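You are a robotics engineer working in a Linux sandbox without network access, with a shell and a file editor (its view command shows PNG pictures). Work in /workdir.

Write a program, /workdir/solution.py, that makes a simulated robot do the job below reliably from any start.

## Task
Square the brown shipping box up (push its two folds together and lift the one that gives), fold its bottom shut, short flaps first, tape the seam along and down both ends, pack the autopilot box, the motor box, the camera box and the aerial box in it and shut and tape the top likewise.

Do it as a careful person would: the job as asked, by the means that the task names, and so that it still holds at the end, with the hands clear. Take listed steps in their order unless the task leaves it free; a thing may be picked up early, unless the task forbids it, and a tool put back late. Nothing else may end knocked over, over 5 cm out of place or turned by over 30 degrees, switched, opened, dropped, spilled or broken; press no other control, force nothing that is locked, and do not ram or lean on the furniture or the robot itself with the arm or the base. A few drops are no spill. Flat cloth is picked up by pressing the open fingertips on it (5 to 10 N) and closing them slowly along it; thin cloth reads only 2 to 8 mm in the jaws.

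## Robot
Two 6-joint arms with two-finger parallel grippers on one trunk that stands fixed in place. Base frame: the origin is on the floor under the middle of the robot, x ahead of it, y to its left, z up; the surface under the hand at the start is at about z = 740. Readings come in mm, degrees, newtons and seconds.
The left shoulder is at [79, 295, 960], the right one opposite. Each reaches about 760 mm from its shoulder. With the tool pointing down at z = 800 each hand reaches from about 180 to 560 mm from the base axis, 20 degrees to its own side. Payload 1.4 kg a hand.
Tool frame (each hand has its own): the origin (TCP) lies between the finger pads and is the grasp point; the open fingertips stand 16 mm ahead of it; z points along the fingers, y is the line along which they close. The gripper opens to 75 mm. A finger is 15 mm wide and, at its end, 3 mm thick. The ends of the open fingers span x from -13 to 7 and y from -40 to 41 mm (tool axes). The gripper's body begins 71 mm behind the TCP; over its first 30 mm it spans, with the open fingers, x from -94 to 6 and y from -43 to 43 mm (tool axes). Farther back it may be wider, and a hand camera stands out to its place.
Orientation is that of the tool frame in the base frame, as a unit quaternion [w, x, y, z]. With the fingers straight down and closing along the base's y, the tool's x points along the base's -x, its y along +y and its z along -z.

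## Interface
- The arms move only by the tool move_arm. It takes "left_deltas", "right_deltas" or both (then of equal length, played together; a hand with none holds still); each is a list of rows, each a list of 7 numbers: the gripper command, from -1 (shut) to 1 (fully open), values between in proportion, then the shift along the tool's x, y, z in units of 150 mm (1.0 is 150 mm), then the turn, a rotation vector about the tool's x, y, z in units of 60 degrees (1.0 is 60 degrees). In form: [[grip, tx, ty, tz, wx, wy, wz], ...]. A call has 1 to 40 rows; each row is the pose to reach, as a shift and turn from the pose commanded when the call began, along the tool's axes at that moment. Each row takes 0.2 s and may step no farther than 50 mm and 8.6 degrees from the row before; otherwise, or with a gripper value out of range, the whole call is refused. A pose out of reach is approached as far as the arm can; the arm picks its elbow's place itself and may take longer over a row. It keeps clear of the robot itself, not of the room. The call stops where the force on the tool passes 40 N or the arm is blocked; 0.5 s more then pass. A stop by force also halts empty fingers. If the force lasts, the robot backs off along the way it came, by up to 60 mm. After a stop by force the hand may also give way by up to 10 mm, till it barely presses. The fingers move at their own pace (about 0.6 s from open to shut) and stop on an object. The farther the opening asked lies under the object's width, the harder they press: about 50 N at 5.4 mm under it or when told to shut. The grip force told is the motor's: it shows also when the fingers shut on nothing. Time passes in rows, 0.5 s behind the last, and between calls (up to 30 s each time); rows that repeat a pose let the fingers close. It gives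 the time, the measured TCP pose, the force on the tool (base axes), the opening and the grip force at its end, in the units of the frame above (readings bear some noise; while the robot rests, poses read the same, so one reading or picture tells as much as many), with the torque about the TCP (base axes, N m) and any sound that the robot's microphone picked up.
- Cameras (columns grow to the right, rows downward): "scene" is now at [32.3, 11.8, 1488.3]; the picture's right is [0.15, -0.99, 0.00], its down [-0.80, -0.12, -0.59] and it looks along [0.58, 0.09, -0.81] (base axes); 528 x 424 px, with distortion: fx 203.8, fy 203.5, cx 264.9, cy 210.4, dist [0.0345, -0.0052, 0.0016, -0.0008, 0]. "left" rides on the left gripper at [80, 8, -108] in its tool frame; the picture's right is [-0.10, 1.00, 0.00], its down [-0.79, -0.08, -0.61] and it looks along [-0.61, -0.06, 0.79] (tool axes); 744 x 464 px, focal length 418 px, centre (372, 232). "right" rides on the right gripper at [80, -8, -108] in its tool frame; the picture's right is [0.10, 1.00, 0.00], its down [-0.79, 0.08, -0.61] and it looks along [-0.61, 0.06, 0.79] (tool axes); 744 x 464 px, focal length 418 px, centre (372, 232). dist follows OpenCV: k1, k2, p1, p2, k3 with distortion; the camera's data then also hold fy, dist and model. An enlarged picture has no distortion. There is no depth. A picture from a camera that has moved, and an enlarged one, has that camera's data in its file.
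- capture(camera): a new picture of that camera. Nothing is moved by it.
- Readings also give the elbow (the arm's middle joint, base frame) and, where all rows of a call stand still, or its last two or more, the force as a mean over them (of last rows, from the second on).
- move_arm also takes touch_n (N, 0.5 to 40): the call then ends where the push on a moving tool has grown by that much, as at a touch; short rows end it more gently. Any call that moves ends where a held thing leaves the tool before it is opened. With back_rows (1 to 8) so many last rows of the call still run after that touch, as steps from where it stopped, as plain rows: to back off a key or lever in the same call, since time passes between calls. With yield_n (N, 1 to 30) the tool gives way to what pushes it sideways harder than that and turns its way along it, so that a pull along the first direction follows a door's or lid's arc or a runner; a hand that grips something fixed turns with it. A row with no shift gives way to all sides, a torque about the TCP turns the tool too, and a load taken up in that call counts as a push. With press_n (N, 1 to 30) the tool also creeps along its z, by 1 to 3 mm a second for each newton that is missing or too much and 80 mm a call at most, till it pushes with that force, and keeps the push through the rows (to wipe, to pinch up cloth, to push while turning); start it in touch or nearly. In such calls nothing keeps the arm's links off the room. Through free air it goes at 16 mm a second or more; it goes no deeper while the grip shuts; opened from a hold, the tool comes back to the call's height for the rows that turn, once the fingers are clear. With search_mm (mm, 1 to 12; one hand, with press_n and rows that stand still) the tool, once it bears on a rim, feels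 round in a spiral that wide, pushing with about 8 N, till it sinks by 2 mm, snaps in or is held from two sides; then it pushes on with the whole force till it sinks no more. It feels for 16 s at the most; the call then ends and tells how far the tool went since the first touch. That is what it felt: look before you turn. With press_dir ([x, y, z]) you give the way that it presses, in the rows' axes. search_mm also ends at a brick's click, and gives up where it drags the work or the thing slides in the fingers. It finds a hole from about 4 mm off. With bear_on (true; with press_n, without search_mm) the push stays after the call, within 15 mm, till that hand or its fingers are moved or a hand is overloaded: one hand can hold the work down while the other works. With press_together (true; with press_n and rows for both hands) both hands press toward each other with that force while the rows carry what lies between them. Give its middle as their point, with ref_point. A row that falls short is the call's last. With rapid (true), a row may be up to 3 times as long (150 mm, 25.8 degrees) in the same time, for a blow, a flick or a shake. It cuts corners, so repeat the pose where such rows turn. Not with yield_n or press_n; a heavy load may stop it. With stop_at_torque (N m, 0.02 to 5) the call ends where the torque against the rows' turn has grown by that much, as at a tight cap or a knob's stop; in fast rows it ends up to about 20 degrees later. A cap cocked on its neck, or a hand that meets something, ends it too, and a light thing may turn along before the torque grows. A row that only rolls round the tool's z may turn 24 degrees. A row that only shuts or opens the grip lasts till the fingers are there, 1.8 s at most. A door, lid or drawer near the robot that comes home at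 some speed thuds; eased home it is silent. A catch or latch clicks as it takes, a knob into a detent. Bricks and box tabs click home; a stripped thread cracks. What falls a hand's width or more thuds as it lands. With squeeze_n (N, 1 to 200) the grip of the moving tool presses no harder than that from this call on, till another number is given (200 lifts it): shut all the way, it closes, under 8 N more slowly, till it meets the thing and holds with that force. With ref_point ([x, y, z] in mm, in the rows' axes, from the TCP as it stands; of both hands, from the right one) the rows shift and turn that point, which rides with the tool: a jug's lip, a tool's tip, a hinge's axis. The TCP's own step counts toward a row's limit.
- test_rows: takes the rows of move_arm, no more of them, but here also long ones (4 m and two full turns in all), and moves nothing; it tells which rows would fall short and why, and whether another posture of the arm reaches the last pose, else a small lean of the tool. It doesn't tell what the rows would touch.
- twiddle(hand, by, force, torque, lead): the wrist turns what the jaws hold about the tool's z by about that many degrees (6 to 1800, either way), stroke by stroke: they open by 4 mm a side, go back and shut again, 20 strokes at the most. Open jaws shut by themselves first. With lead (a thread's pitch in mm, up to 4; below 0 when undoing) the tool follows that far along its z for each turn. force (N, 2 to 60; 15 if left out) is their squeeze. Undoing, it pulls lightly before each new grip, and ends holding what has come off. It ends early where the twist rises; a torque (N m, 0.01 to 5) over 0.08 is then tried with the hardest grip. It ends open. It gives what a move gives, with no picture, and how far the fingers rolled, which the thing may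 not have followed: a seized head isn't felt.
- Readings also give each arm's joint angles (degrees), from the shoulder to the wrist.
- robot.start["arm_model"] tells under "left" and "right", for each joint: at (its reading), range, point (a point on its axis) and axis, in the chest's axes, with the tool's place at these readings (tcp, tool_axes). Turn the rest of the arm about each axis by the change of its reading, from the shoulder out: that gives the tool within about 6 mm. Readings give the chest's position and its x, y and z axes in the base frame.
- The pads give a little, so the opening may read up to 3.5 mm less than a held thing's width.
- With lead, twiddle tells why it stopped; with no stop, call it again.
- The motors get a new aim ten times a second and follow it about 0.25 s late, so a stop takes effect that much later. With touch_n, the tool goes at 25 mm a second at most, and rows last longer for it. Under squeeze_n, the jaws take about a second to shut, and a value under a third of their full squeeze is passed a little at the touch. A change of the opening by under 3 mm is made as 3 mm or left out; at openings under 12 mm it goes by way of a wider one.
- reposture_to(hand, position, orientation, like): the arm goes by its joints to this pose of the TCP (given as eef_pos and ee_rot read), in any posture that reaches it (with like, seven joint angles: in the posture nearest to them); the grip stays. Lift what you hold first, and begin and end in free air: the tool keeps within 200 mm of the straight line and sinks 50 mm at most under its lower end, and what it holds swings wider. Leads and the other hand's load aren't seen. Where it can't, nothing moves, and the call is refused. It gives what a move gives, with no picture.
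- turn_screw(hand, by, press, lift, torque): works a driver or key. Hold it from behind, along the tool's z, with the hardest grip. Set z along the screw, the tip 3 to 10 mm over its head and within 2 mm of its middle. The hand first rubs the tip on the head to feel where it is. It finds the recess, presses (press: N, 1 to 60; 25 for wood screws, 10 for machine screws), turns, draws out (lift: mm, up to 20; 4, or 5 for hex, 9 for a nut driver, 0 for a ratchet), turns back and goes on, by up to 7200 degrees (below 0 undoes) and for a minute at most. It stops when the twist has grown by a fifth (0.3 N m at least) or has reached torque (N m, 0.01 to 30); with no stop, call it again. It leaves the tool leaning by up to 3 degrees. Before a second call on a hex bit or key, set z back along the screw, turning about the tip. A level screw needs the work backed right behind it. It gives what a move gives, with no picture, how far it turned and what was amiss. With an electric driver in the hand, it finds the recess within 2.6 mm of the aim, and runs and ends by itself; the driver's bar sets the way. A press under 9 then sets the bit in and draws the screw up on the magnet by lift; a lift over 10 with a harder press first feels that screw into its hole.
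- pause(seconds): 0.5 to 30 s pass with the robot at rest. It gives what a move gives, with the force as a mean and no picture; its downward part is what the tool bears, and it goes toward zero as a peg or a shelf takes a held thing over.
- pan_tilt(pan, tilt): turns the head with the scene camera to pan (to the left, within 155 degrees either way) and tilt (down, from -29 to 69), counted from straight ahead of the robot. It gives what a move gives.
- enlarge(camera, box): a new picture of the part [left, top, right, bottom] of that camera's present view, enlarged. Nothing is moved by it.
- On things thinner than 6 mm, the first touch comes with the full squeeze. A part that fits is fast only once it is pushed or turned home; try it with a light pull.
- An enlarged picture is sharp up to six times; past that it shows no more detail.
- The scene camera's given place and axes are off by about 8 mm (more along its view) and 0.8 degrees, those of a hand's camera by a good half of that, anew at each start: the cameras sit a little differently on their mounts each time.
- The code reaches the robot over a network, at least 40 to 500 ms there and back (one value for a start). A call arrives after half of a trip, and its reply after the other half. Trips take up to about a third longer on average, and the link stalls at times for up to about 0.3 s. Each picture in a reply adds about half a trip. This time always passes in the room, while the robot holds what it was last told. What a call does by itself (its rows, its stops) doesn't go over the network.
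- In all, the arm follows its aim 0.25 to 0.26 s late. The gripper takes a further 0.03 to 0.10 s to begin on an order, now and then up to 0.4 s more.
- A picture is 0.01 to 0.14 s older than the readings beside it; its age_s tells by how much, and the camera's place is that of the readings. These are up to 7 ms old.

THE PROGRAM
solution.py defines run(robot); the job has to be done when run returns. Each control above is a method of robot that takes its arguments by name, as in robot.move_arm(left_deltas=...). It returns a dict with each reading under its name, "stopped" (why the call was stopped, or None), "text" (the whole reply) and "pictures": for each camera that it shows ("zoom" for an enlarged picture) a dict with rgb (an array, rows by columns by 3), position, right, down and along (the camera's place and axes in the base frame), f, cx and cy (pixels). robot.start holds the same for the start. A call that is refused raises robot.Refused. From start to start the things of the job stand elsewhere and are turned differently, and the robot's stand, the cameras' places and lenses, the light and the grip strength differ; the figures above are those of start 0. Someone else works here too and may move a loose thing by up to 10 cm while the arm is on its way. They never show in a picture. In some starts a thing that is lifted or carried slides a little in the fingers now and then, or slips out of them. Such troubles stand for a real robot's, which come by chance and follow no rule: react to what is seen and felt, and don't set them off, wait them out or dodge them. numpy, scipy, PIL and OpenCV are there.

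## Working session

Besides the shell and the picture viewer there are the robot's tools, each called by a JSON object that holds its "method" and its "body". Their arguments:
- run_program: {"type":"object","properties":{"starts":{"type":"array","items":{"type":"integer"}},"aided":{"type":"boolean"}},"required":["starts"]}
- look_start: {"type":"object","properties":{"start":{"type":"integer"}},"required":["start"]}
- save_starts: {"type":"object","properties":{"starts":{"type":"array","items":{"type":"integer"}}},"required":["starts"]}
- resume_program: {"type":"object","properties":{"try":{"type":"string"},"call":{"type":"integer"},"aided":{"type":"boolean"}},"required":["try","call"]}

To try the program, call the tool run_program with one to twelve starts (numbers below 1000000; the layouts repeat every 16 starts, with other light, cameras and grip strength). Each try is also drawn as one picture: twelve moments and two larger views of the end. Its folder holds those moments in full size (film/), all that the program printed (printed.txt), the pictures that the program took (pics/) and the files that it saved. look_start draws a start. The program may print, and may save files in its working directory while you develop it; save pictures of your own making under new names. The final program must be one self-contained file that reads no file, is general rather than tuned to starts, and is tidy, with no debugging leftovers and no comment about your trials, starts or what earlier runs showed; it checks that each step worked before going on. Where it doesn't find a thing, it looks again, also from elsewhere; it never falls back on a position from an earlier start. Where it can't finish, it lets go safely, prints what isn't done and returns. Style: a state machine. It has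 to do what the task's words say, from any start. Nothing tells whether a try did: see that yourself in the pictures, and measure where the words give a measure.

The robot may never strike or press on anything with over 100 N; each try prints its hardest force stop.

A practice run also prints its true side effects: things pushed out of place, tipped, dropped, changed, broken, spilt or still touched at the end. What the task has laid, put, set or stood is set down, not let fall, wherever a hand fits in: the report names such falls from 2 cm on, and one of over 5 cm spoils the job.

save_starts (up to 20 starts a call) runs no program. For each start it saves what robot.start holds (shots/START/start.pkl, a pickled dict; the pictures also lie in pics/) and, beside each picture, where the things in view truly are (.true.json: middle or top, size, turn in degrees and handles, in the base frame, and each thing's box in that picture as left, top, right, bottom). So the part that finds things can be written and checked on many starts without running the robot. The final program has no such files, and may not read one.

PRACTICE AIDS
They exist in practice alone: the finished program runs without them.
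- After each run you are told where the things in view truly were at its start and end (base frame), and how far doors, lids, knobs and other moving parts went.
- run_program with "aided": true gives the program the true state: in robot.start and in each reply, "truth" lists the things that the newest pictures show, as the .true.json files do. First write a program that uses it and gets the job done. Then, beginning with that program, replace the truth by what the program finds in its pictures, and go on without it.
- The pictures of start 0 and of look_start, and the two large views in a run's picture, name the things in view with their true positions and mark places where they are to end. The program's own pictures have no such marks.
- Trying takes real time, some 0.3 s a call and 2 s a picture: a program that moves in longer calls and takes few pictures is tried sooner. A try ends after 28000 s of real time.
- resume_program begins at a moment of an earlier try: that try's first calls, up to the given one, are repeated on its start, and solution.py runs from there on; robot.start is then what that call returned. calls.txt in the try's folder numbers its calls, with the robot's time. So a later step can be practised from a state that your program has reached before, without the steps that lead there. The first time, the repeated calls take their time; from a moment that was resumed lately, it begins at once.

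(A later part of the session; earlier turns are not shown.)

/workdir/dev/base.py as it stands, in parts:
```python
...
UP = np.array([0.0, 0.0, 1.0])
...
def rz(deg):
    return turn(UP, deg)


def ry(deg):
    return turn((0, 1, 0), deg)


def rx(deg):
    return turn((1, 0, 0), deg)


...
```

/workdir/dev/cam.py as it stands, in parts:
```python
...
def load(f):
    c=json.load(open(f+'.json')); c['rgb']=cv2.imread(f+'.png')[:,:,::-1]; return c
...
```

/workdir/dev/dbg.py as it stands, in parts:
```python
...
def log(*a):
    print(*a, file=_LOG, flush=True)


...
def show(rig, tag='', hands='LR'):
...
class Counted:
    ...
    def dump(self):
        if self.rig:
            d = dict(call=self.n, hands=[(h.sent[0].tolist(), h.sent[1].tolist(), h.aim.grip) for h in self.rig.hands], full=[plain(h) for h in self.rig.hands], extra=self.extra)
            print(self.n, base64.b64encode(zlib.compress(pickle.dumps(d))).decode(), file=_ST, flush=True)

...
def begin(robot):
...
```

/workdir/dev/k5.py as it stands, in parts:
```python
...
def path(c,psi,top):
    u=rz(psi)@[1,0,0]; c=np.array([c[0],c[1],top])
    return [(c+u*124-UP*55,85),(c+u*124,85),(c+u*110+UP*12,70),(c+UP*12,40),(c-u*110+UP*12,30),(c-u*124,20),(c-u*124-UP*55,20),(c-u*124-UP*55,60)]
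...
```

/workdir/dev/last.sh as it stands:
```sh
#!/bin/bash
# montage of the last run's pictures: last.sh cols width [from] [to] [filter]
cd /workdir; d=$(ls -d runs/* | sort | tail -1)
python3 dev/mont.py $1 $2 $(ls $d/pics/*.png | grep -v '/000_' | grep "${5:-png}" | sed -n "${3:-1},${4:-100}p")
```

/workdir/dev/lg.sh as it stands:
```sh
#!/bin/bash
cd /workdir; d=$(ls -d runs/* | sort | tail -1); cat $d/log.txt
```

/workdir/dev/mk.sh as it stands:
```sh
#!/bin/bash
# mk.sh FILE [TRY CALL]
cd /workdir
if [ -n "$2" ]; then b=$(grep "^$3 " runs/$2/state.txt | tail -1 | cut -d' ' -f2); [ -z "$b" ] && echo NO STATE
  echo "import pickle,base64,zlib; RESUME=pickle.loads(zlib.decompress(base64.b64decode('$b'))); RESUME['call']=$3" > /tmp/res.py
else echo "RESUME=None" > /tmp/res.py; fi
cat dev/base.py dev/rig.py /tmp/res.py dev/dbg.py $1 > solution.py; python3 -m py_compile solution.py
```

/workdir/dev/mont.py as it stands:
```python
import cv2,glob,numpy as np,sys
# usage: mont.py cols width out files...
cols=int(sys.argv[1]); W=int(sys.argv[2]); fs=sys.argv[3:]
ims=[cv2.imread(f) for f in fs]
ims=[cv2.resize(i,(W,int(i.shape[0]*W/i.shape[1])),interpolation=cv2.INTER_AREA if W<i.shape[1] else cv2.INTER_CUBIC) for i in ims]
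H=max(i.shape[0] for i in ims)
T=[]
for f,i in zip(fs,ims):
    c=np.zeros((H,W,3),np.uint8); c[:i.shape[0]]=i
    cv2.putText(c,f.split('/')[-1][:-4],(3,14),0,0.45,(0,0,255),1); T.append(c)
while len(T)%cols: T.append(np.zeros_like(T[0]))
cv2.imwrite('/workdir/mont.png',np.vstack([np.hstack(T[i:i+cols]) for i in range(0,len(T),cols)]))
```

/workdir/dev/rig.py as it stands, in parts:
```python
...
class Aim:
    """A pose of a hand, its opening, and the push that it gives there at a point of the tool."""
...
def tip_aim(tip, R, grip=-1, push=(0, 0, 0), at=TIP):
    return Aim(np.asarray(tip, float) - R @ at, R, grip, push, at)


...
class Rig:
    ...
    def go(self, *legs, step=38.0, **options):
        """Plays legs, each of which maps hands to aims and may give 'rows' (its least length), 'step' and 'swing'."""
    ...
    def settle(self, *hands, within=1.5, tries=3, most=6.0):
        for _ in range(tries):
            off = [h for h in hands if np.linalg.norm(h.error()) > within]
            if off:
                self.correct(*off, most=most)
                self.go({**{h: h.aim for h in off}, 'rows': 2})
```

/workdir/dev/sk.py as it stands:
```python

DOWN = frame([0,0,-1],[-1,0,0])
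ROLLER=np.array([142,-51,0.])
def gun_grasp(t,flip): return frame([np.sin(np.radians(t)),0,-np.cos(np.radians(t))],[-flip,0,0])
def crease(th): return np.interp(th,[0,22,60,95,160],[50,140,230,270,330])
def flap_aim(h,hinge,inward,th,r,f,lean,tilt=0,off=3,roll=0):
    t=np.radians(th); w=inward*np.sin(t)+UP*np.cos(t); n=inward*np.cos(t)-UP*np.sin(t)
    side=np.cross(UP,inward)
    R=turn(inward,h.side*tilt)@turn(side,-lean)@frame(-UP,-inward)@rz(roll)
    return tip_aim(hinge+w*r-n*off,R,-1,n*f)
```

```bash
cd /workdir; dev/lg.sh; dev/last.sh 4 400 2 14
```

```text
left off t=278 | L [363 3 935] e[2 -4 0] b[0 0 0 0 0 -1] F[5 -3 0] w45 | R [470 -64 926] e[-7 1 -4] b[0 0 1 1 0 0] F[3 0 3] w22
   B[411.0, -116.0, 866.0] y-30.0 t90; back wall=92.4 back_b=90.5 front_b=90.6 front_t=1.6 left wall=87.6 left_b=101.4 right wall=87.6 right_b=98.0 
pinned t=282 | L [471 8 920] e[0 3 1] b[0 0 0 0 0 -1] F[-3 4 12] w0 | R [470 -64 926] e[-7 1 -5] b[0 0 1 1 0 0] F[2 1 1] w22
   B[410.0, -117.0, 866.0] y-30.0 t90; back wall=92.4 back_b=90.5 front_b=90.6 front_t=2.6 left wall=87.6 left_b=101.4 right wall=87.6 right_b=98.0 
edge t=288 | L [471 8 920] e[0 3 1] b[0 0 0 0 0 -1] F[-2 3 13] w0 | R [352 -6 900] e[-12 -6 -31] b[0 0 1 1 0 0] F[0 0 -2] w22 HEARD snap
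   B[410.0, -117.0, 866.0] y-30.0 t90; back wall=92.4 back_b=90.5 back_t=-0.8 front_b=90.5 left wall=87.6 left_b=101.4 right wall=87.6 right_b=98.0 
corner t=291 | L [471 8 920] e[0 2 1] b[0 0 0 0 0 -1] F[-2 3 12] w0 | R [353 -8 907] e[9 -20 8] b[0 0 1 1 0 0] F[-3 1 -1] w22
   B[410.0, -117.0, 866.0] y-30.0 t90; back wall=92.4 back_b=90.5 back_t=-0.9 front_b=90.5 left wall=87.6 left_b=101.4 right wall=87.6 right_b=98.0 
down t=293 | L [471 8 920] e[0 2 1] b[0 0 0 0 0 -1] F[-1 3 12] w0 | R [351 -9 870] e[7 -21 3] b[0 0 1 1 0 0] F[-2 1 -1] w22
   B[410.0, -117.0, 866.0] y-30.0 t90; back wall=92.4 back_b=90.5 back_t=-1.0 front_b=90.5 left wall=87.6 left_b=101.4 right wall=87.6 right_b=98.0 
al45 t=295 | L [471 8 920] e[0 2 1] b[0 0 0 0 0 -1] F[-2 3 13] w0 | R [357 -8 874] e[14 -20 7] b[0 0 1 1 0 0] F[-3 2 -6] w22
   B[410.0, -118.0, 866.0] y-30.0 t90; back wall=92.4 back_b=90.5 back_t=-1.0 front_b=90.4 left wall=87.6 left_b=101.4 right wall=87.6 right_b=98.0 
al55 t=297 | L [472 7 920] e[1 2 1] b[0 0 0 0 0 -1] F[-1 2 12] w0 | R [359 -6 873] e[16 -18 7] b[0 0 1 1 0 0] F[-2 2 -7] w22
   B[412.0, -119.0, 866.0] y-30.0 t90; back wall=92.4 back_b=90.5 back_t=-0.8 front_b=90.4 left wall=87.6 left_b=101.4 right wall=87.6 right_b=98.0 
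al65 t=299 | L [472 7 920] e[1 2 1] b[0 0 0 0 0 -1] F[-3 2 12] w0 | R [358 -2 873] e[19 -16 6] b[0 0 1 1 0 0] F[-4 2 -6] w22
   B[412.0, -119.0, 866.0] y-30.0 t90; back wall=92.4 back_b=90.5 back_t=-0.8 front_b=90.4 left wall=87.6 left_b=101.4 right wall=87.6 right_b=98.0 
al75 t=301 | L [472 7 920] e[1 2 1] b[0 0 0 0 0 -1] F[-2 3 13] w0 | R [361 9 878] e[25 -7 11] b[0 0 1 1 0 0] F[-2 3 -5] w22
   B[412.0, -119.0, 866.0] y-30.0 t90; back wall=92.4 back_b=90.5 back_t=-0.8 front_b=90.4 left wall=87.6 left_b=101.4 right wall=87.6 right_b=98.0 
away t=303 | L [472 6 920] e[1 1 1] b[0 0 0 0 0 -1] F[-1 3 12] w0 | R [307 37 872] e[3 2 4] b[0 0 1 1 0 0] F[1 2 -3] w22
   B[412.0, -119.0, 866.0] y-30.0 t90; back wall=92.4 back_b=90.5 back_t=-1.2 front_b=90.4 left wall=87.6 left_b=101.4 right wall=87.6 right_b=98.0 
```

View /workdir/mont.png

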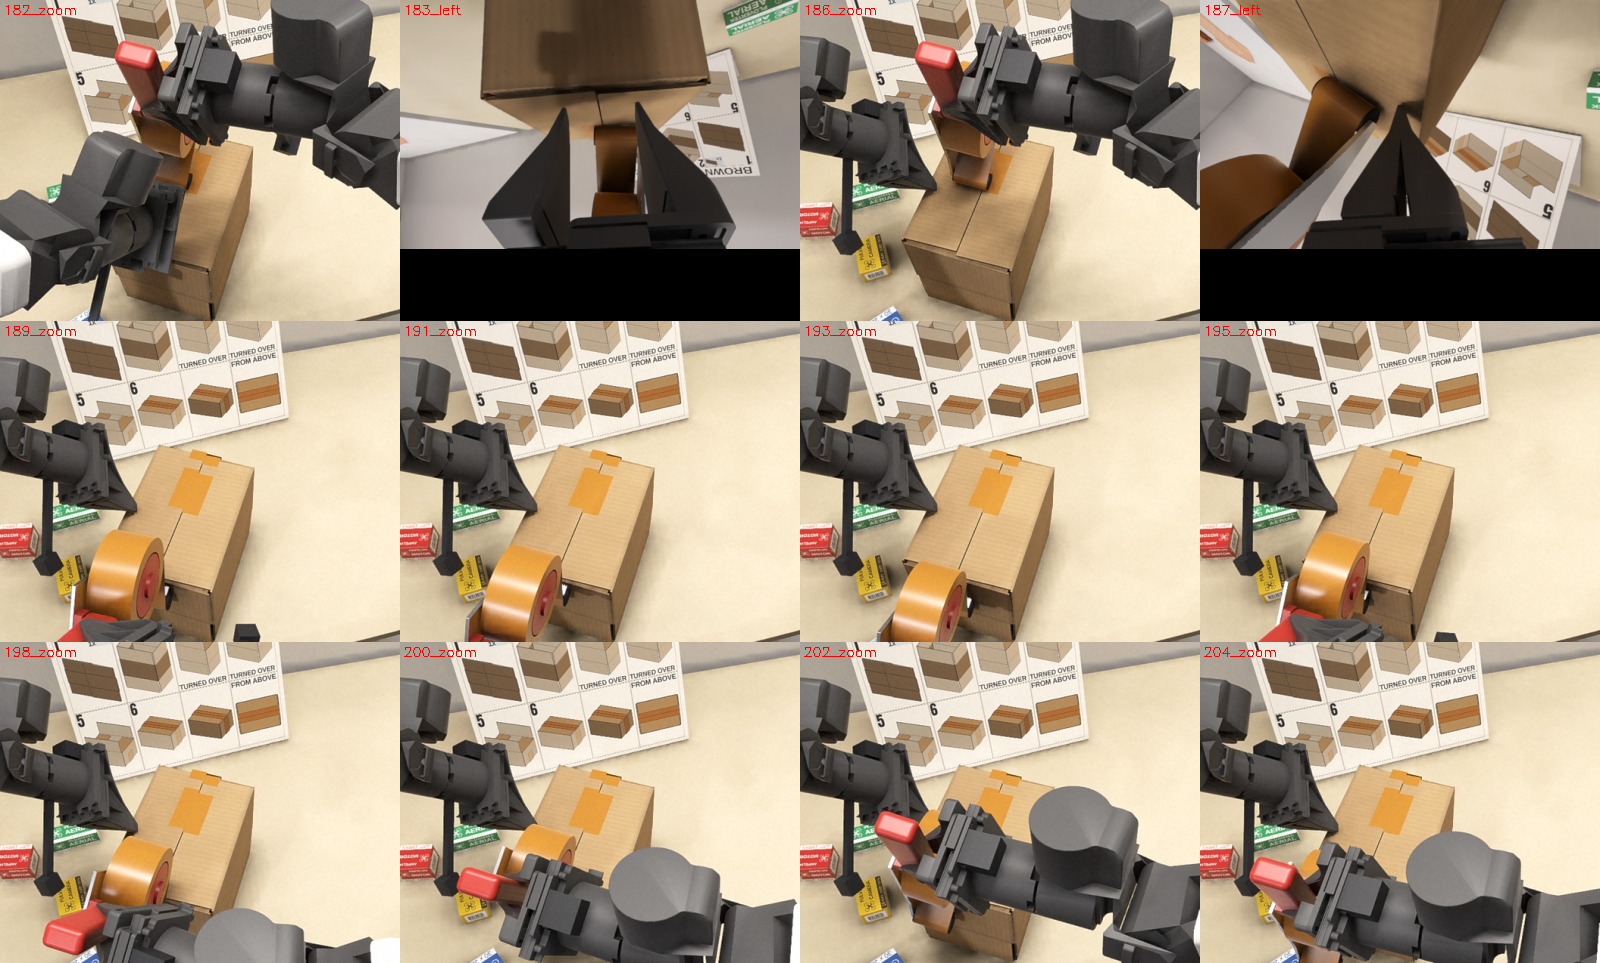

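```bash
cd /workdir; sed -n 140,150p runs/046_start3/calls.txt | tr '\n' ';'; cat > dev/e17.py <<'E'
def run(robot):
    robot, rig = begin(robot); L, R = rig.hands
    def pic(tag):
        show(rig,tag,'R'); T=robot.enlarge(camera='scene', box=[190, 140, 290, 220]); g_=[t for t in T['truth'] if 'gun' in t['name']]
        if g_: log('    ',B.T@(np.array(g_[0]['centre'])-c), g_[0]['yaw'], g_[0]['tilt'], 'read', B.T@(R.pos+R.rot@g.T@[45,17,0]-c), 'roller', B.T@(R.pos+R.rot@rol-c))
    c=np.array([451,-50,918.5]); B=rz(-30); u=B[:,0]
    pt=np.array([-45,-17,0.]); g=gun_grasp(12,-1); rol=g.T@(ROLLER-pt)
    def gun(x,z,al,F=(0,0,0)): return {R:tip_aim(c+B@[x,0,z],B@ry(al)@rx(90)@g,-1,B@np.array(F,float),rol)}
    for x,al in ((10,65),(-10,65),(-25,58),(-40,50),(-55,42),(-70,35),(-85,30)):
        rig.go({**gun(x,12,al,[0,0,-6]),'step':5}); pic('%d'%x)
    robot.dump()
E
dev/mk.sh "dev/sk.py dev/e17.py" 046_start3 145; python3 dev/fake.py
```

```text
140 277.5 s move_arm;141 277.8 s enlarge;142 278.1 s capture;143 281.6 s move_arm;144 281.8 s enlarge;145 282.2 s capture;146 287.5 s move_arm;147 287.8 s enlarge;148 290.9 s move_arm;149 291.2 s enlarge;150 293.2 s move_arm;dry ok
```

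{"method": "resume_program", "body": {"try": "046_start3", "call": 145, "aided": true}}

```text
start 3: the program ran to its end; ended at 300 s after 14 calls; force stops 0; side effects: spares carton back bottom is still touched; spares gun is still touched; picture: runs/047_start3/film.png
truly, at the start (base frame, mm): brown shipping box middle [433.0, -64.0, 742.0], turned -90.0 degrees; autopilot box middle [334.0, 151.0, 755.0], turned 113.0 degrees; brown shipping box inside top [389.0, -64.0, 818.0], turned -90.0 degrees; motor box middle [576.0, 230.0, 760.0], turned 79.0 degrees; camera box middle [478.0, 144.0, 757.0], turned 5.0 degrees; aerial box middle [615.0, 132.0, 755.0], turned -86.0 degrees; brown shipping box front bottom flap middle [344.0, -64.0, 742.0], turned to 0.0 degrees (shut 90.0, open 0.0); brown shipping box left bottom flap middle [348.0, -29.0, 748.0], turned to 0.0 degrees (shut 90.0, open 0.0); brown shipping box back bottom flap middle [344.0, -214.0, 751.0], turned to 0.0 degrees (shut 90.0, open 0.0); brown shipping box left wall middle [433.0, -29.0, 748.0], turned to 2.0 degrees (shut 90.0, open 0.0); brown shipping box back wall middle [433.0, -214.0, 751.0], turned to 178.0 degrees (shut 90.0, open 0.0); brown shipping box left top flap middle [518.0, -29.0, 748.0], turned to 0.0 degrees (shut 90.0, open 0.0); brown shipping box front top flap middle [522.0, -64.0, 742.0], turned to 0.0 degrees (shut 90.0, open 0.0); brown shipping box back top flap middle [522.0, -214.0, 751.0], turned to 0.0 degrees (shut 90.0, open 0.0)
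truly, at the end (base frame, mm): brown shipping box middle [410.0, -117.0, 866.0], turned -30.0 degrees; brown shipping box inside top [448.0, -51.0, 911.0], turned -30.0 degrees; motor box middle [576.0, 230.0, 760.0], turned 79.0 degrees; camera box middle [478.0, 144.0, 757.0], turned 5.0 degrees; aerial box middle [615.0, 132.0, 755.0], turned -86.0 degrees; brown shipping box back bottom flap middle [473.0, -21.0, 917.0], turned to 90.5 degrees (shut 90.0, open 0.0); brown shipping box back wall middle [492.0, 12.0, 866.0], turned to 92.4 degrees (shut 90.0, open 0.0); red tape gun middle [290.0, 43.0, 1048.0], turned -25.0 degrees; brown shipping box left bottom flap middle [386.0, -16.0, 906.0], turned to 101.4 degrees (shut 90.0, open 0.0); brown shipping box front bottom flap middle [429.0, -84.0, 917.0], turned to 90.5 degrees (shut 90.0, open 0.0); brown shipping box right bottom flap middle [516.0, -89.0, 908.0], turned to 98.0 degrees (shut 90.0, open 0.0); brown shipping box left wall middle [355.0, 4.0, 866.0], turned to 87.6 degrees (shut 90.0, open 0.0); brown shipping box back top flap middle [493.0, 13.0, 778.0], turned to -0.9 degrees (shut 90.0, open 0.0); brown shipping box right wall middle [548.0, -109.0, 866.0], turned to 87.6 degrees (shut 90.0, open 0.0); brown shipping box left top flap middle [355.0, 4.0, 781.0], turned to 0.0 degrees (shut 90.0, open 0.0); brown shipping box front top flap middle [411.0, -116.0, 778.0], turned to 2.8 degrees (shut 90.0, open 0.0)
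truly, parts that move: brown shipping box front bottom flap turns from 90 (shut) to 0 (open) degrees: 0 at the start, 0 to 90.6 on the way, 90.5 at the end; brown shipping box left bottom flap turns from 90 (shut) to 0 (open) degrees: 0 at the start, 0 to 101.4 on the way, 101.4 at the end; brown shipping box back bottom flap turns from 90 (shut) to 0 (open) degrees: 0 at the start, 0 to 90.5 on the way, 90.5 at the end; brown shipping box left wall turns from 90 (shut) to 0 (open) degrees: 2 at the start, 2 to 87.6 on the way, 87.6 at the end; brown shipping box back wall turns from 90 (shut) to 0 (open) degrees: 178 at the start, 92.4 to 178 on the way, 92.4 at the end; brown shipping box left top flap turns from 90 (shut) to 0 (open) degrees: 0 at the start, 0 to 0 on the way, 0 at the end; brown shipping box front top flap turns from 90 (shut) to 0 (open) degrees: 0 at the start, 0 to 2.8 on the way, 2.8 at the end; brown shipping box back top flap turns from 90 (shut) to 0 (open) degrees: 0 at the start, -0.9 to 0 on the way, -0.9 at the end
```

```bash
cd /workdir; dev/lg.sh; dev/last.sh 4 400 2 14
```

```text
10 t=284 | R [460 -61 926] e[0 -6 -5] b[0 0 1 1 0 0] F[3 0 3] w22
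     [-11.2  -0.7 162.5] -18.0 95 read [ -0.5  -3.  157.3] roller [13.1 -5.4  7.1]
-10 t=286 | R [444 -53 926] e[2 -8 -4] b[0 0 1 1 0 0] F[2 0 2] w22 HEARD rip
     [-29.5  -0.9 162.5] -18.0 95 read [-19.1  -3.9 157.8] roller [-4.5 -6.2  7.6]
-25 t=289 | R [430 -45 927] e[1 -8 -3] b[0 0 1 1 0 0] F[2 1 3] w22 HEARD rip
     [-64.   -1.2 159.5] -20.0 96 read [-52.7  -4.5 156.3] roller [-20.5  -6.6   8.9]
-40 t=292 | R [418 -38 929] e[2 -8 -1] b[0 0 1 1 0 0] F[2 1 2] w22
     [-99.   -0.6 154.5] -22.0 96 read [-88.3  -4.2 151.9] roller [-34.6  -5.8  10.9]
-55 t=295 | R [407 -30 932] e[3 -7 1] b[0 0 1 1 0 0] F[0 -1 6] w22 HEARD rip
     [-130.4   -0.2  147.5] -24.0 96 read [-120.6   -2.9  145.7] roller [-48.3  -4.7  13.2]
-70 t=297 | R [393 -21 934] e[3 -6 4] b[0 0 1 1 0 0] F[1 0 3] w22
     [-162.6   -0.4  137.5] -25.0 96 read [-153.7   -2.4  137.7] roller [-64.7  -3.5  15.9]
-85 t=300 | R [383 -13 936] e[5 -5 6] b[0 0 1 1 0 0] F[1 -2 2] w22
     [-185.9    0.   129.5] -25.0 95 read [-177.9   -1.4  130.9] roller [-77.8  -2.2  17.9]
```

View /workdir/mont.png

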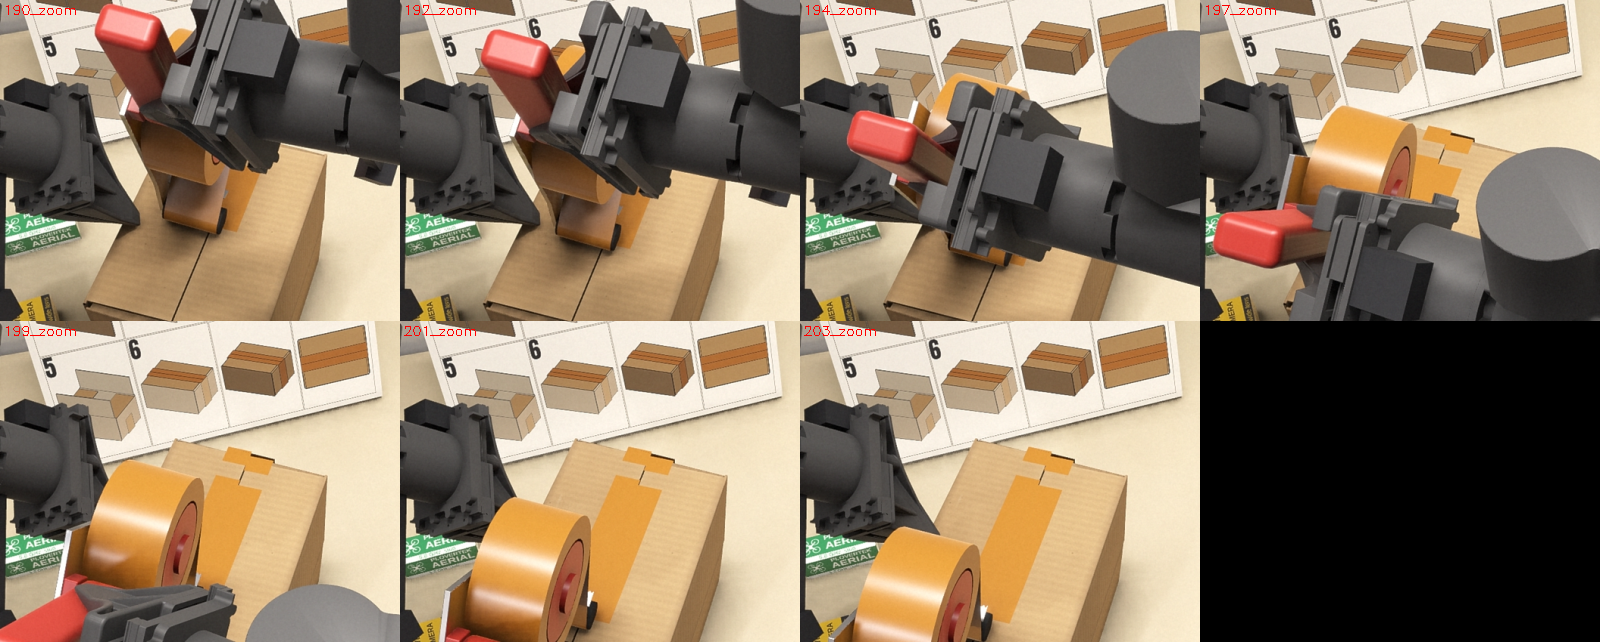

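```bash
cd /workdir; cat > dev/e17.py <<'E'
def run(robot):
    robot, rig = begin(robot); L, R = rig.hands
    def pic(tag):
        show(rig,tag,'R'); T=robot.enlarge(camera='scene', box=[190, 140, 290, 220]); g_=[t for t in T['truth'] if 'gun' in t['name']]
        if g_: log('    ',B.T@(np.array(g_[0]['centre'])-c), g_[0]['yaw'], g_[0]['tilt'], 'read', B.T@(R.pos+R.rot@g.T@[45,17,0]-c), 'roller', B.T@(R.pos+R.rot@rol-c))
    c=np.array([451,-50,918.5]); B=rz(-30); u=B[:,0]
    pt=np.array([-45,-17,0.]); g=gun_grasp(12,-1); rol=g.T@(ROLLER-pt)
    def gun(x,z,al,F=(0,0,0)): return {R:tip_aim(c+B@[x,0,z],B@ry(al)@rx(90)@g,-1,B@np.array(F,float),rol)}
    for f in (6,8,10):
        rig.go({**gun(-66,16,30,[0,0,-f]),'step':5,'rows':3}); show(rig,'al30 f%d'%f,'R')
    pic('a')
    rig.go({**gun(-66,14,30,[0,0,-2]),'rows':3},gun(-70,7,65,[0,0,-1]),{**gun(-88,7,65,[0,0,-1]),'step':5}); pic('b')
    for f in (2,3,4,5,6,8):
        rig.go({**gun(-88,7,65,[0,0,-f]),'step':5,'rows':3}); show(rig,'al65 f%d'%f,'R')
    pic('c')
    rig.go({**gun(-88,7,65,[0,0,-3]),'rows':3},gun(-90,16,25,[0,0,-3])); pic('d')
    rig.go({**gun(-102,14,25,[1,0,-2]),'step':4},gun(-110,8,25,[3,0,-1]),gun(-112,0,25,[4,0,0]),{**gun(-112,-12,25,[4,0,0]),'step':4}); pic('corner')
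    for z,f in ((-12,6),(-12,8),(-33,8),(-55,8)):
        rig.go({**gun(-112,z,25,[f,0,0]),'step':4,'rows':3}); show(rig,'wall %d %d'%(z,f),'R')
    pic('e')
    for al in (35,45,55,65,75):
        rig.go({**gun(-112,-55,al,[4,0,0]),'rows':4}); show(rig,'al%d'%al,'R')
    rig.go({**gun(-140,-55,75),'step':6}); pic('away')
    rig.go(gun(-200,-40,75),gun(-200,100,75)); pic('away')
    rig.go({R:Aim(np.array([380,-330,1100.])),'swing':1}); pic('clear')
    robot.dump()
E
dev/mk.sh "dev/sk.py dev/e17.py" 047_start3 159; python3 dev/fake.py
```

```text
dry ok
```

{"method": "resume_program", "body": {"try": "047_start3", "call": 159, "aided": true}}

```text
start 3: the program ran to its end; ended at 348 s after 33 calls; force stops 0; side effects: spares carton back bottom is still touched; spares gun is still touched; picture: runs/048_start3/film.png
truly, at the start (base frame, mm): brown shipping box middle [433.0, -64.0, 742.0], turned -90.0 degrees; autopilot box middle [334.0, 151.0, 755.0], turned 113.0 degrees; brown shipping box inside top [389.0, -64.0, 818.0], turned -90.0 degrees; motor box middle [576.0, 230.0, 760.0], turned 79.0 degrees; camera box middle [478.0, 144.0, 757.0], turned 5.0 degrees; aerial box middle [615.0, 132.0, 755.0], turned -86.0 degrees; brown shipping box front bottom flap middle [344.0, -64.0, 742.0], turned to 0.0 degrees (shut 90.0, open 0.0); brown shipping box left bottom flap middle [348.0, -29.0, 748.0], turned to 0.0 degrees (shut 90.0, open 0.0); brown shipping box back bottom flap middle [344.0, -214.0, 751.0], turned to 0.0 degrees (shut 90.0, open 0.0); brown shipping box left wall middle [433.0, -29.0, 748.0], turned to 2.0 degrees (shut 90.0, open 0.0); brown shipping box back wall middle [433.0, -214.0, 751.0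], turned to 178.0 degrees (shut 90.0, open 0.0); brown shipping box left top flap middle [518.0, -29.0, 748.0], turned to 0.0 degrees (shut 90.0, open 0.0); brown shipping box front top flap middle [522.0, -64.0, 742.0], turned to 0.0 degrees (shut 90.0, open 0.0); brown shipping box back top flap middle [522.0, -214.0, 751.0], turned to 0.0 degrees (shut 90.0, open 0.0)
truly, at the end (base frame, mm): brown shipping box middle [425.0, -128.0, 866.0], turned -26.0 degrees; autopilot box middle [334.0, 151.0, 755.0], turned 113.0 degrees; brown shipping box inside top [459.0, -59.0, 911.0], turned -26.0 degrees; motor box middle [576.0, 230.0, 760.0], turned 79.0 degrees; camera box middle [478.0, 144.0, 757.0], turned 5.0 degrees; aerial box middle [615.0, 132.0, 755.0], turned -86.0 degrees; brown shipping box back bottom flap middle [482.0, -28.0, 917.0], turned to 90.4 degrees (shut 90.0, open 0.0); brown shipping box back wall middle [499.0, 7.0, 866.0], turned to 92.4 degrees (shut 90.0, open 0.0); red tape gun middle [416.0, -358.0, 1065.0], turned -18.0 degrees; brown shipping box left bottom flap middle [395.0, -29.0, 906.0], turned to 101.3 degrees (shut 90.0, open 0.0); brown shipping box front bottom flap middle [442.0, -94.0, 917.0], turned to 90.4 degrees (shut 90.0, open 0.0); brown shipping box right bottom flap middle [529.0, -92.0, 908.0], turned to 97.9 degrees (shut 90.0, open 0.0); brown shipping box left wall middle [362.0, -11.0, 866.0], turned to 87.6 degrees (shut 90.0, open 0.0); brown shipping box back top flap middle [499.0, 7.0, 778.0], turned to -0.5 degrees (shut 90.0, open 0.0); brown shipping box right wall middle [562.0, -111.0, 866.0], turned to 87.6 degrees (shut 90.0, open 0.0); brown shipping box left top flap middle [362.0, -11.0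, 782.0], turned to 0.0 degrees (shut 90.0, open 0.0)
truly, parts that move: brown shipping box front bottom flap turns from 90 (shut) to 0 (open) degrees: 0 at the start, 0 to 90.6 on the way, 90.4 at the end; brown shipping box left bottom flap turns from 90 (shut) to 0 (open) degrees: 0 at the start, 0 to 101.4 on the way, 101.3 at the end; brown shipping box back bottom flap turns from 90 (shut) to 0 (open) degrees: 0 at the start, 0 to 90.5 on the way, 90.4 at the end; brown shipping box left wall turns from 90 (shut) to 0 (open) degrees: 2 at the start, 2 to 87.6 on the way, 87.6 at the end; brown shipping box back wall turns from 90 (shut) to 0 (open) degrees: 178 at the start, 92.4 to 178 on the way, 92.4 at the end; brown shipping box left top flap turns from 90 (shut) to 0 (open) degrees: 0 at the start, 0 to 0 on the way, 0 at the end; brown shipping box front top flap turns from 90 (shut) to 0 (open) degrees: 0 at the start, 0 to 2.8 on the way, 1.3 at the end; brown shipping box back top flap turns from 90 (shut) to 0 (open) degrees: 0 at the start, -1.2 to 0 on the way, -0.5 at the end
```

```bash
cd /workdir; dev/lg.sh; dev/last.sh 5 320 2 14
```

```text
al30 f6 t=302 | R [395 -16 935] e[1 1 1] b[0 0 1 1 0 0] F[0 3 1] w22
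al30 f8 t=303 | R [395 -16 935] e[1 1 0] b[0 0 1 1 0 0] F[-1 1 3] w22
al30 f10 t=304 | R [394 -15 934] e[1 2 0] b[0 0 1 1 0 0] F[-1 0 6] w22
a t=304 | R [394 -15 934] e[1 2 0] b[0 0 1 1 0 0] F[-1 0 6] w22
     [-174.4    2.1  130.5] -23.0 95 read [-164.5    0.4  130.5] roller [-66.4   1.9  15.9]
b t=308 | R [379 -5 929] e[4 1 4] b[0 0 1 1 0 0] F[1 1 -3] w22
     [-115.     5.2  162.5] -14.0 97 read [-100.     0.4  160.7] roller [-84.8   2.6  10.6]
al65 f2 t=310 | R [377 -5 928] e[2 1 3] b[0 0 1 1 0 0] F[0 -1 -4] w22
al65 f3 t=311 | R [372 -5 924] e[-3 1 -1] b[0 0 1 1 0 0] F[1 0 0] w22
al65 f4 t=313 | R [368 -3 922] e[-7 3 -3] b[0 0 1 1 0 0] F[-2 0 -2] w22
al65 f5 t=314 | R [351 -17 899] e[-24 -11 -26] b[0 0 1 1 0 0] F[-1 0 0] w22 HEARD snap
al65 f6 t=316 | R [351 -17 899] e[-24 -11 -26] b[0 0 1 1 0 0] F[0 0 1] w22
al65 f8 t=317 | R [351 -18 899] e[-24 -12 -27] b[0 0 1 1 0 0] F[-1 1 2] w22
c t=317 | R [351 -18 899] e[-24 -12 -27] b[0 0 1 1 0 0] F[-1 1 2] w22
     [-126.5   -4.9  131.5] -24.0 92 read [-109.9  -10.3  130.4] roller [-102.4  -22.2  -19.8]
d t=320 | R [359 2 906] e[-14 7 -28] b[0 0 1 1 0 0] F[-1 2 -3] w22
     [-217.9    3.5   97.5] -23.0 93 read [-206.    -0.1  100.4] roller [-105.5   -0.8  -12.1]
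corner t=323 | R [356 -2 909] e[2 -8 2] b[0 0 1 1 0 0] F[-4 2 -2] w22
     [-224.4   -1.4   92.5] -25.0 95 read [-213.7   -3.5   95.8] roller [-106.1   -5.8   -9.9]
wall -12 6 t=325 | R [359 -10 909] e[5 -16 3] b[0 0 1 1 0 0] F[-4 2 -4] w22 HEARD rip
wall -12 8 t=326 | R [362 -16 911] e[8 -22 5] b[0 0 1 1 0 0] F[-4 6 -5] w22
wall -33 8 t=328 | R [362 -17 894] e[8 -23 8] b[0 0 1 1 0 0] F[-5 3 -2] w22 HEARD rip
wall -55 8 t=330 | R [361 -16 871] e[7 -22 8] b[0 0 1 1 0 0] F[-6 3 0] w22 HEARD rip
e t=330 | R [361 -16 871] e[7 -22 8] b[0 0 1 1 0 0] F[-6 3 0] w22
     [-214.7   -6.2   51.5] -28.0 95 read [-205.8   -8.3   54.3] roller [-94.6 -15.8 -47.5]
al35 t=332 | R [365 -14 871] e[11 -20 7] b[0 0 1 1 0 0] F[-2 0 -7] w22
al45 t=334 | R [368 -14 871] e[14 -20 8] b[0 0 1 1 0 0] F[-2 3 -8] w22
al55 t=335 | R [368 -10 869] e[14 -16 6] b[0 0 1 1 0 0] F[-4 0 -7] w22 HEARD snap
al65 t=337 | R [369 -3 871] e[15 -9 8] b[0 0 1 1 0 0] F[-5 0 -6] w22
al75 t=338 | R [370 5 877] e[16 -1 13] b[0 0 1 1 0 0] F[-5 1 -4] w22
away t=340 | R [332 20 867] e[3 0 3] b[0 0 1 1 0 0] F[0 0 -4] w22
     [-142.3    4.5   99.5] -4.0 96 read [-126.    -0.5   98.9] roller [-137.5    1.   -51.5]
away t=342 | R [282 53 1020] e[4 3 1] b[0 0 1 1 0 0] F[0 -3 -8] w22
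     [-207.9    8.1  250.5] -1.0 97 read [-185.8    1.3  251.4] roller [-198.     4.1  101. ]
clear t=347 | R [392 -318 1103] e[3 -1 6] b[0 0 0 0 0 0] F[0 1 -4] w22
     [ 121.8 -283.   146.5] -17.0 94 read [ 110.9 -277.7  149.3] roller [ 103.1 -277.3   -1.3]
```

View /workdir/mont.png

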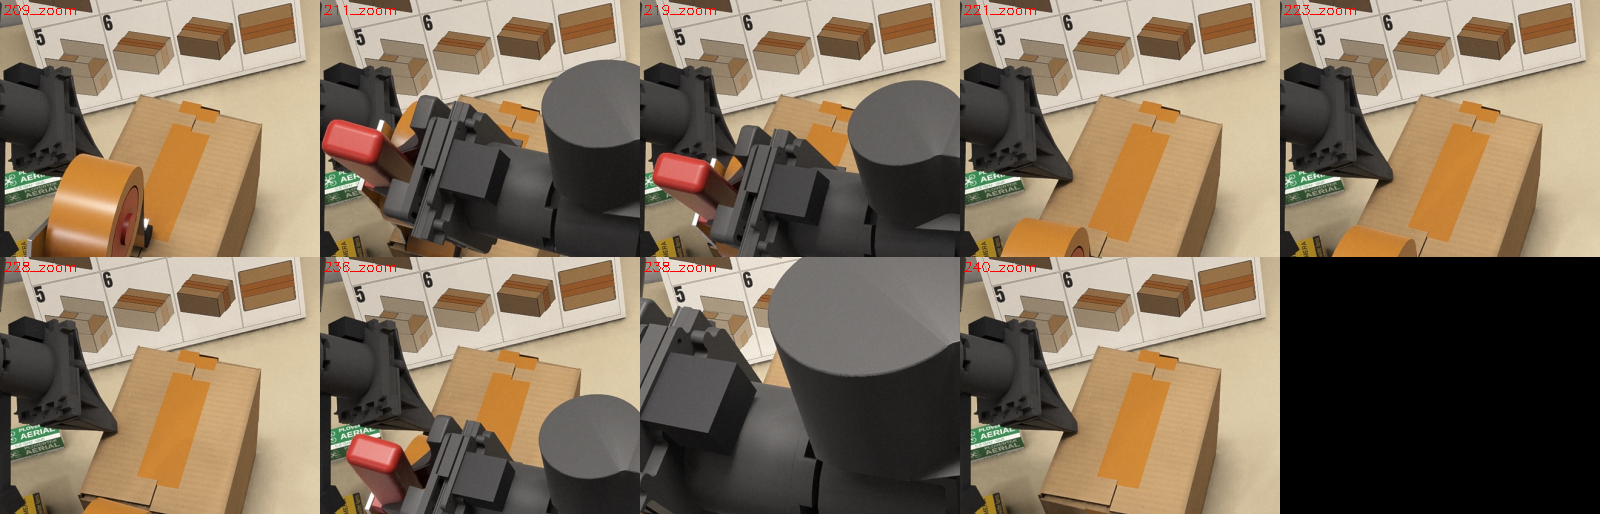

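```bash
cd /workdir; cat dev/cam.py; cat > /tmp/a.py <<'E'
import sys; sys.path.insert(0,'dev'); import numpy as np, cv2, json
from base import rz
def rect(f,c,yaw,s=3):
    im=cv2.imread(f); j=json.load(open(f.replace('.png','.json')))
    u,v=np.meshgrid(np.arange(-140,140,1/s),np.arange(100,-100,-1/s)); B=rz(yaw)
    P=np.array(c)+u[...,None]*B[:,0]+v[...,None]*B[:,1]-j['position']
    z=P@j['along']; return cv2.remap(im,(j['cx']+j['f']*(P@j['right'])/z).astype('f'),(j['cy']+j['f']*(P@j['down'])/z).astype('f'),cv2.INTER_LINEAR)
a=rect('runs/048_start3/pics/240_zoom.png',[460,-60,918.5],-26); b=rect('runs/046_start3/pics/193_zoom.png',[451,-50,918.5],-30)
for im in (a,b):
    for k in range(0,280,10): cv2.line(im,(k*3,0),(k*3,20 if k%50 else 40),(0,0,255),1)
cv2.imwrite('mont.png',np.hstack([a,b]))
E
python3 /tmp/a.py
```

```text
import json, numpy as np, cv2
def load(f):
    c=json.load(open(f+'.json')); c['rgb']=cv2.imread(f+'.png')[:,:,::-1]; return c
def ray(c,uv):
    uv=np.atleast_2d(np.array(uv,float))
    K=np.array([[c['f'],0,c['cx']],[0,c.get('fy',c['f']),c['cy']],[0,0,1]])
    n=cv2.undistortPoints(uv[:,None],K,np.array(c.get('dist',[0,0,0,0,0]),float))[:,0]
    return n[:,:1]*np.array(c['right'])+n[:,1:]*np.array(c['down'])+np.array(c['along'])
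def onz(c,uv,z):
    d=ray(c,uv); p=np.array(c['position']); return p+d*((z-p[2])/d[:,2])[:,None]
def top(c,z,x0,x1,y0,y1,s=1.0,M=None):
    X,Y=np.meshgrid(np.arange(x1,x0,-1/s),np.arange(y1,y0,-1/s),indexing='ij')
    P=np.stack([X,Y,np.full_like(X,z)],-1)
    if M is not None: P=P@M[0].T+M[1]
    P=P-np.array(c['position'])
    n=np.stack([P@c['right'],P@c['down'],P@c['along']],-1).reshape(-1,3)
    K=np.array([[c['f'],0,c['cx']],[0,c.get('fy',c['f']),c['cy']],[0,0,1]])
    uv=cv2.projectPoints(n,np.zeros(3),np.zeros(3),K,np.array(c.get('dist',[0,0,0,0,0]),float))[0].reshape(X.shape+(2,)).astype(np.float32)
    return cv2.remap(np.ascontiguousarray(c['rgb']),uv[...,0],uv[...,1],cv2.INTER_CUBIC)
```

View /workdir/mont.png

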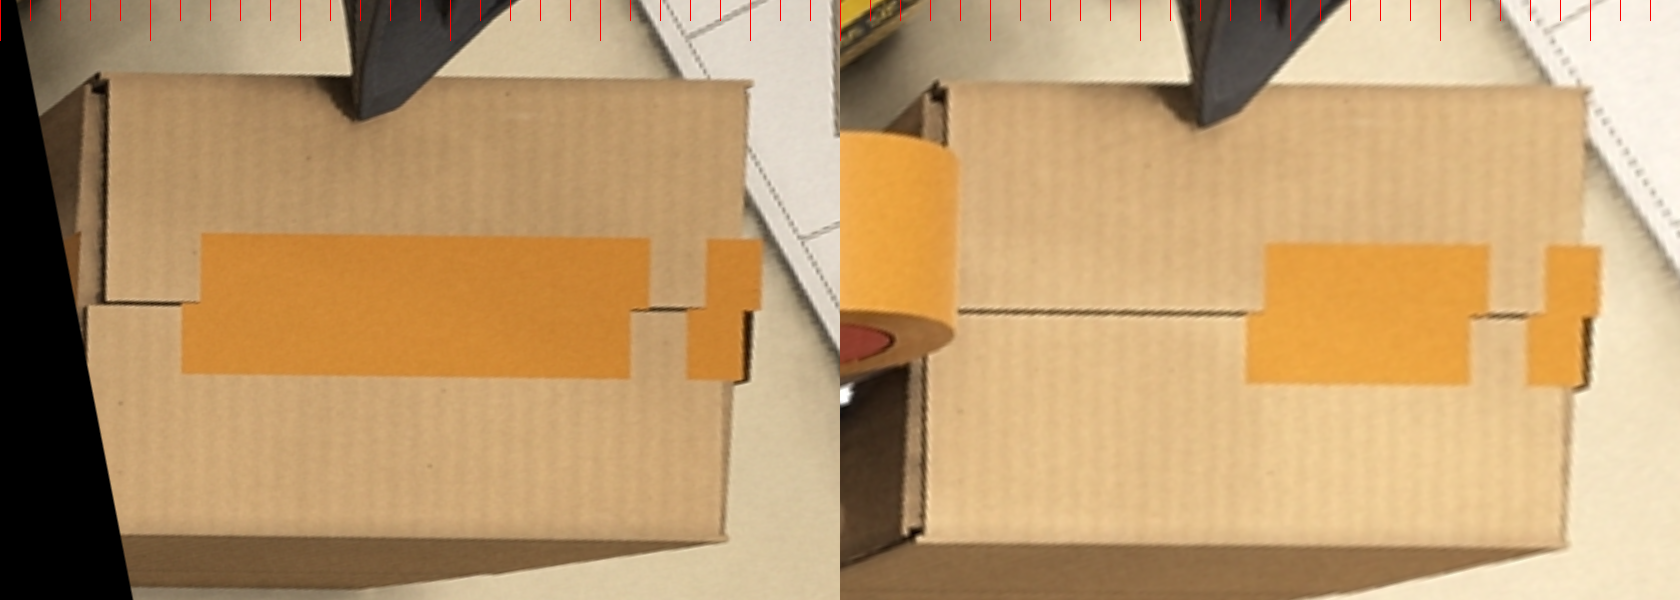

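```bash
cd /workdir
sed -n 125,135p runs/045_start3/calls.txt | tr '\n' ';'; cat > dev/e18.py <<'E'
def run(robot):
    robot, rig = begin(robot); L, R = rig.hands
    def pic(tag):
        show(rig,tag,'R'); T=robot.enlarge(camera='scene', box=[190, 140, 310, 236]); g_=[t for t in T['truth'] if 'gun' in t['name']]
        if g_: log('    ',B.T@(np.array(g_[0]['centre'])-c), g_[0]['yaw'], g_[0]['tilt'], 'read', B.T@(R.pos+R.rot@g.T@[45,17,0]-c), 'roller', B.T@(R.pos+R.rot@rol-c))
    def st(tag): show(rig,tag,'R'); log('      roller', B.T@(R.pos+R.rot@rol-c))
    c=np.array([451,-50,918.5]); B=rz(-30); u=B[:,0]
    pt=np.array([-45,-17,0.]); g=gun_grasp(17,-1); rol=g.T@(ROLLER-pt)
    def gun(x,z,al,F=(0,0,0)): return {R:tip_aim(c+B@[x+10,-1,z+np.interp(al,[30,65],[4,-4])],B@ry(al)@rx(90)@g,-1,B@np.array(F,float),rol)}
    def pin(x,v,z,f): return {L:tip_aim(c+B@[x,v,z],B@rx(-35)@ry(-30)@DOWN,-1,-UP*f)}
    rig.go(gun(145,-50,85)); rig.settle(R); pic('beside')
    rig.go({**gun(124,-50,85),'step':8},{**gun(124,-50,85,[-3,0,0]),'rows':3}); st('press')
    for z in (-35,-20,-5): rig.go({**gun(124,z,85,[-3,0,0]),'step':8}); st('up')
    rig.go({**gun(121,8,82,[-2,0,-1]),'step':4},{**gun(112,12,78,[0,0,-3]),'step':4}); st('corner')
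    rig.go({**gun(40,12,70,[0,0,-3]),'step':8}); pic('top')
    rig.go({L:Aim(L.aim.p+B@[-12,0,0]),'rows':4},{L:Aim(L.aim.p+B@[-50,0,15])},{L:Aim(L.aim.p+B@[-70,90,35],grip=-1)},pin(-20,70,30,0),pin(-10,58,0,0),pin(-10,58,0,12))
    rig.go({**gun(-40,12,50,[0,0,-3]),'step':8},{**gun(-95,12,30,[0,0,-3]),'step':8}); pic('edge')
    for x in (-103,-111,-119): rig.go({**gun(x,12,25,[0,0,-3]),'step':4}); st(str(x))
    rig.go({**gun(-124,-8,25,[3,0,0]),'step':4}); st('corner')
    for z in (-22,-36,-50): rig.go({**gun(-124,z,25,[3,0,0]),'step':8}); st('wall')
    rig.go(gun(-124,-50,62,[3,0,0])); st('cut')
    rig.go({**gun(-150,-50,62),'step':8},gun(-190,-30,62),gun(-190,100,62),{R:Aim(np.array([380,-330,1100.])),'swing':1}); pic('clear')
    robot.dump()
E
dev/mk.sh "dev/sk.py dev/e18.py" 045_start3 131; python3 dev/fake.py
```

```text
125 257.9 s move_arm;126 258.2 s enlarge;127 259.9 s move_arm;128 261.1 s move_arm;129 262.2 s move_arm;130 263.4 s move_arm;131 263.6 s enlarge;132 266.0 s move_arm;133 266.2 s enlarge;134 268.1 s move_arm;135 268.3 s enlarge;dry ok
```

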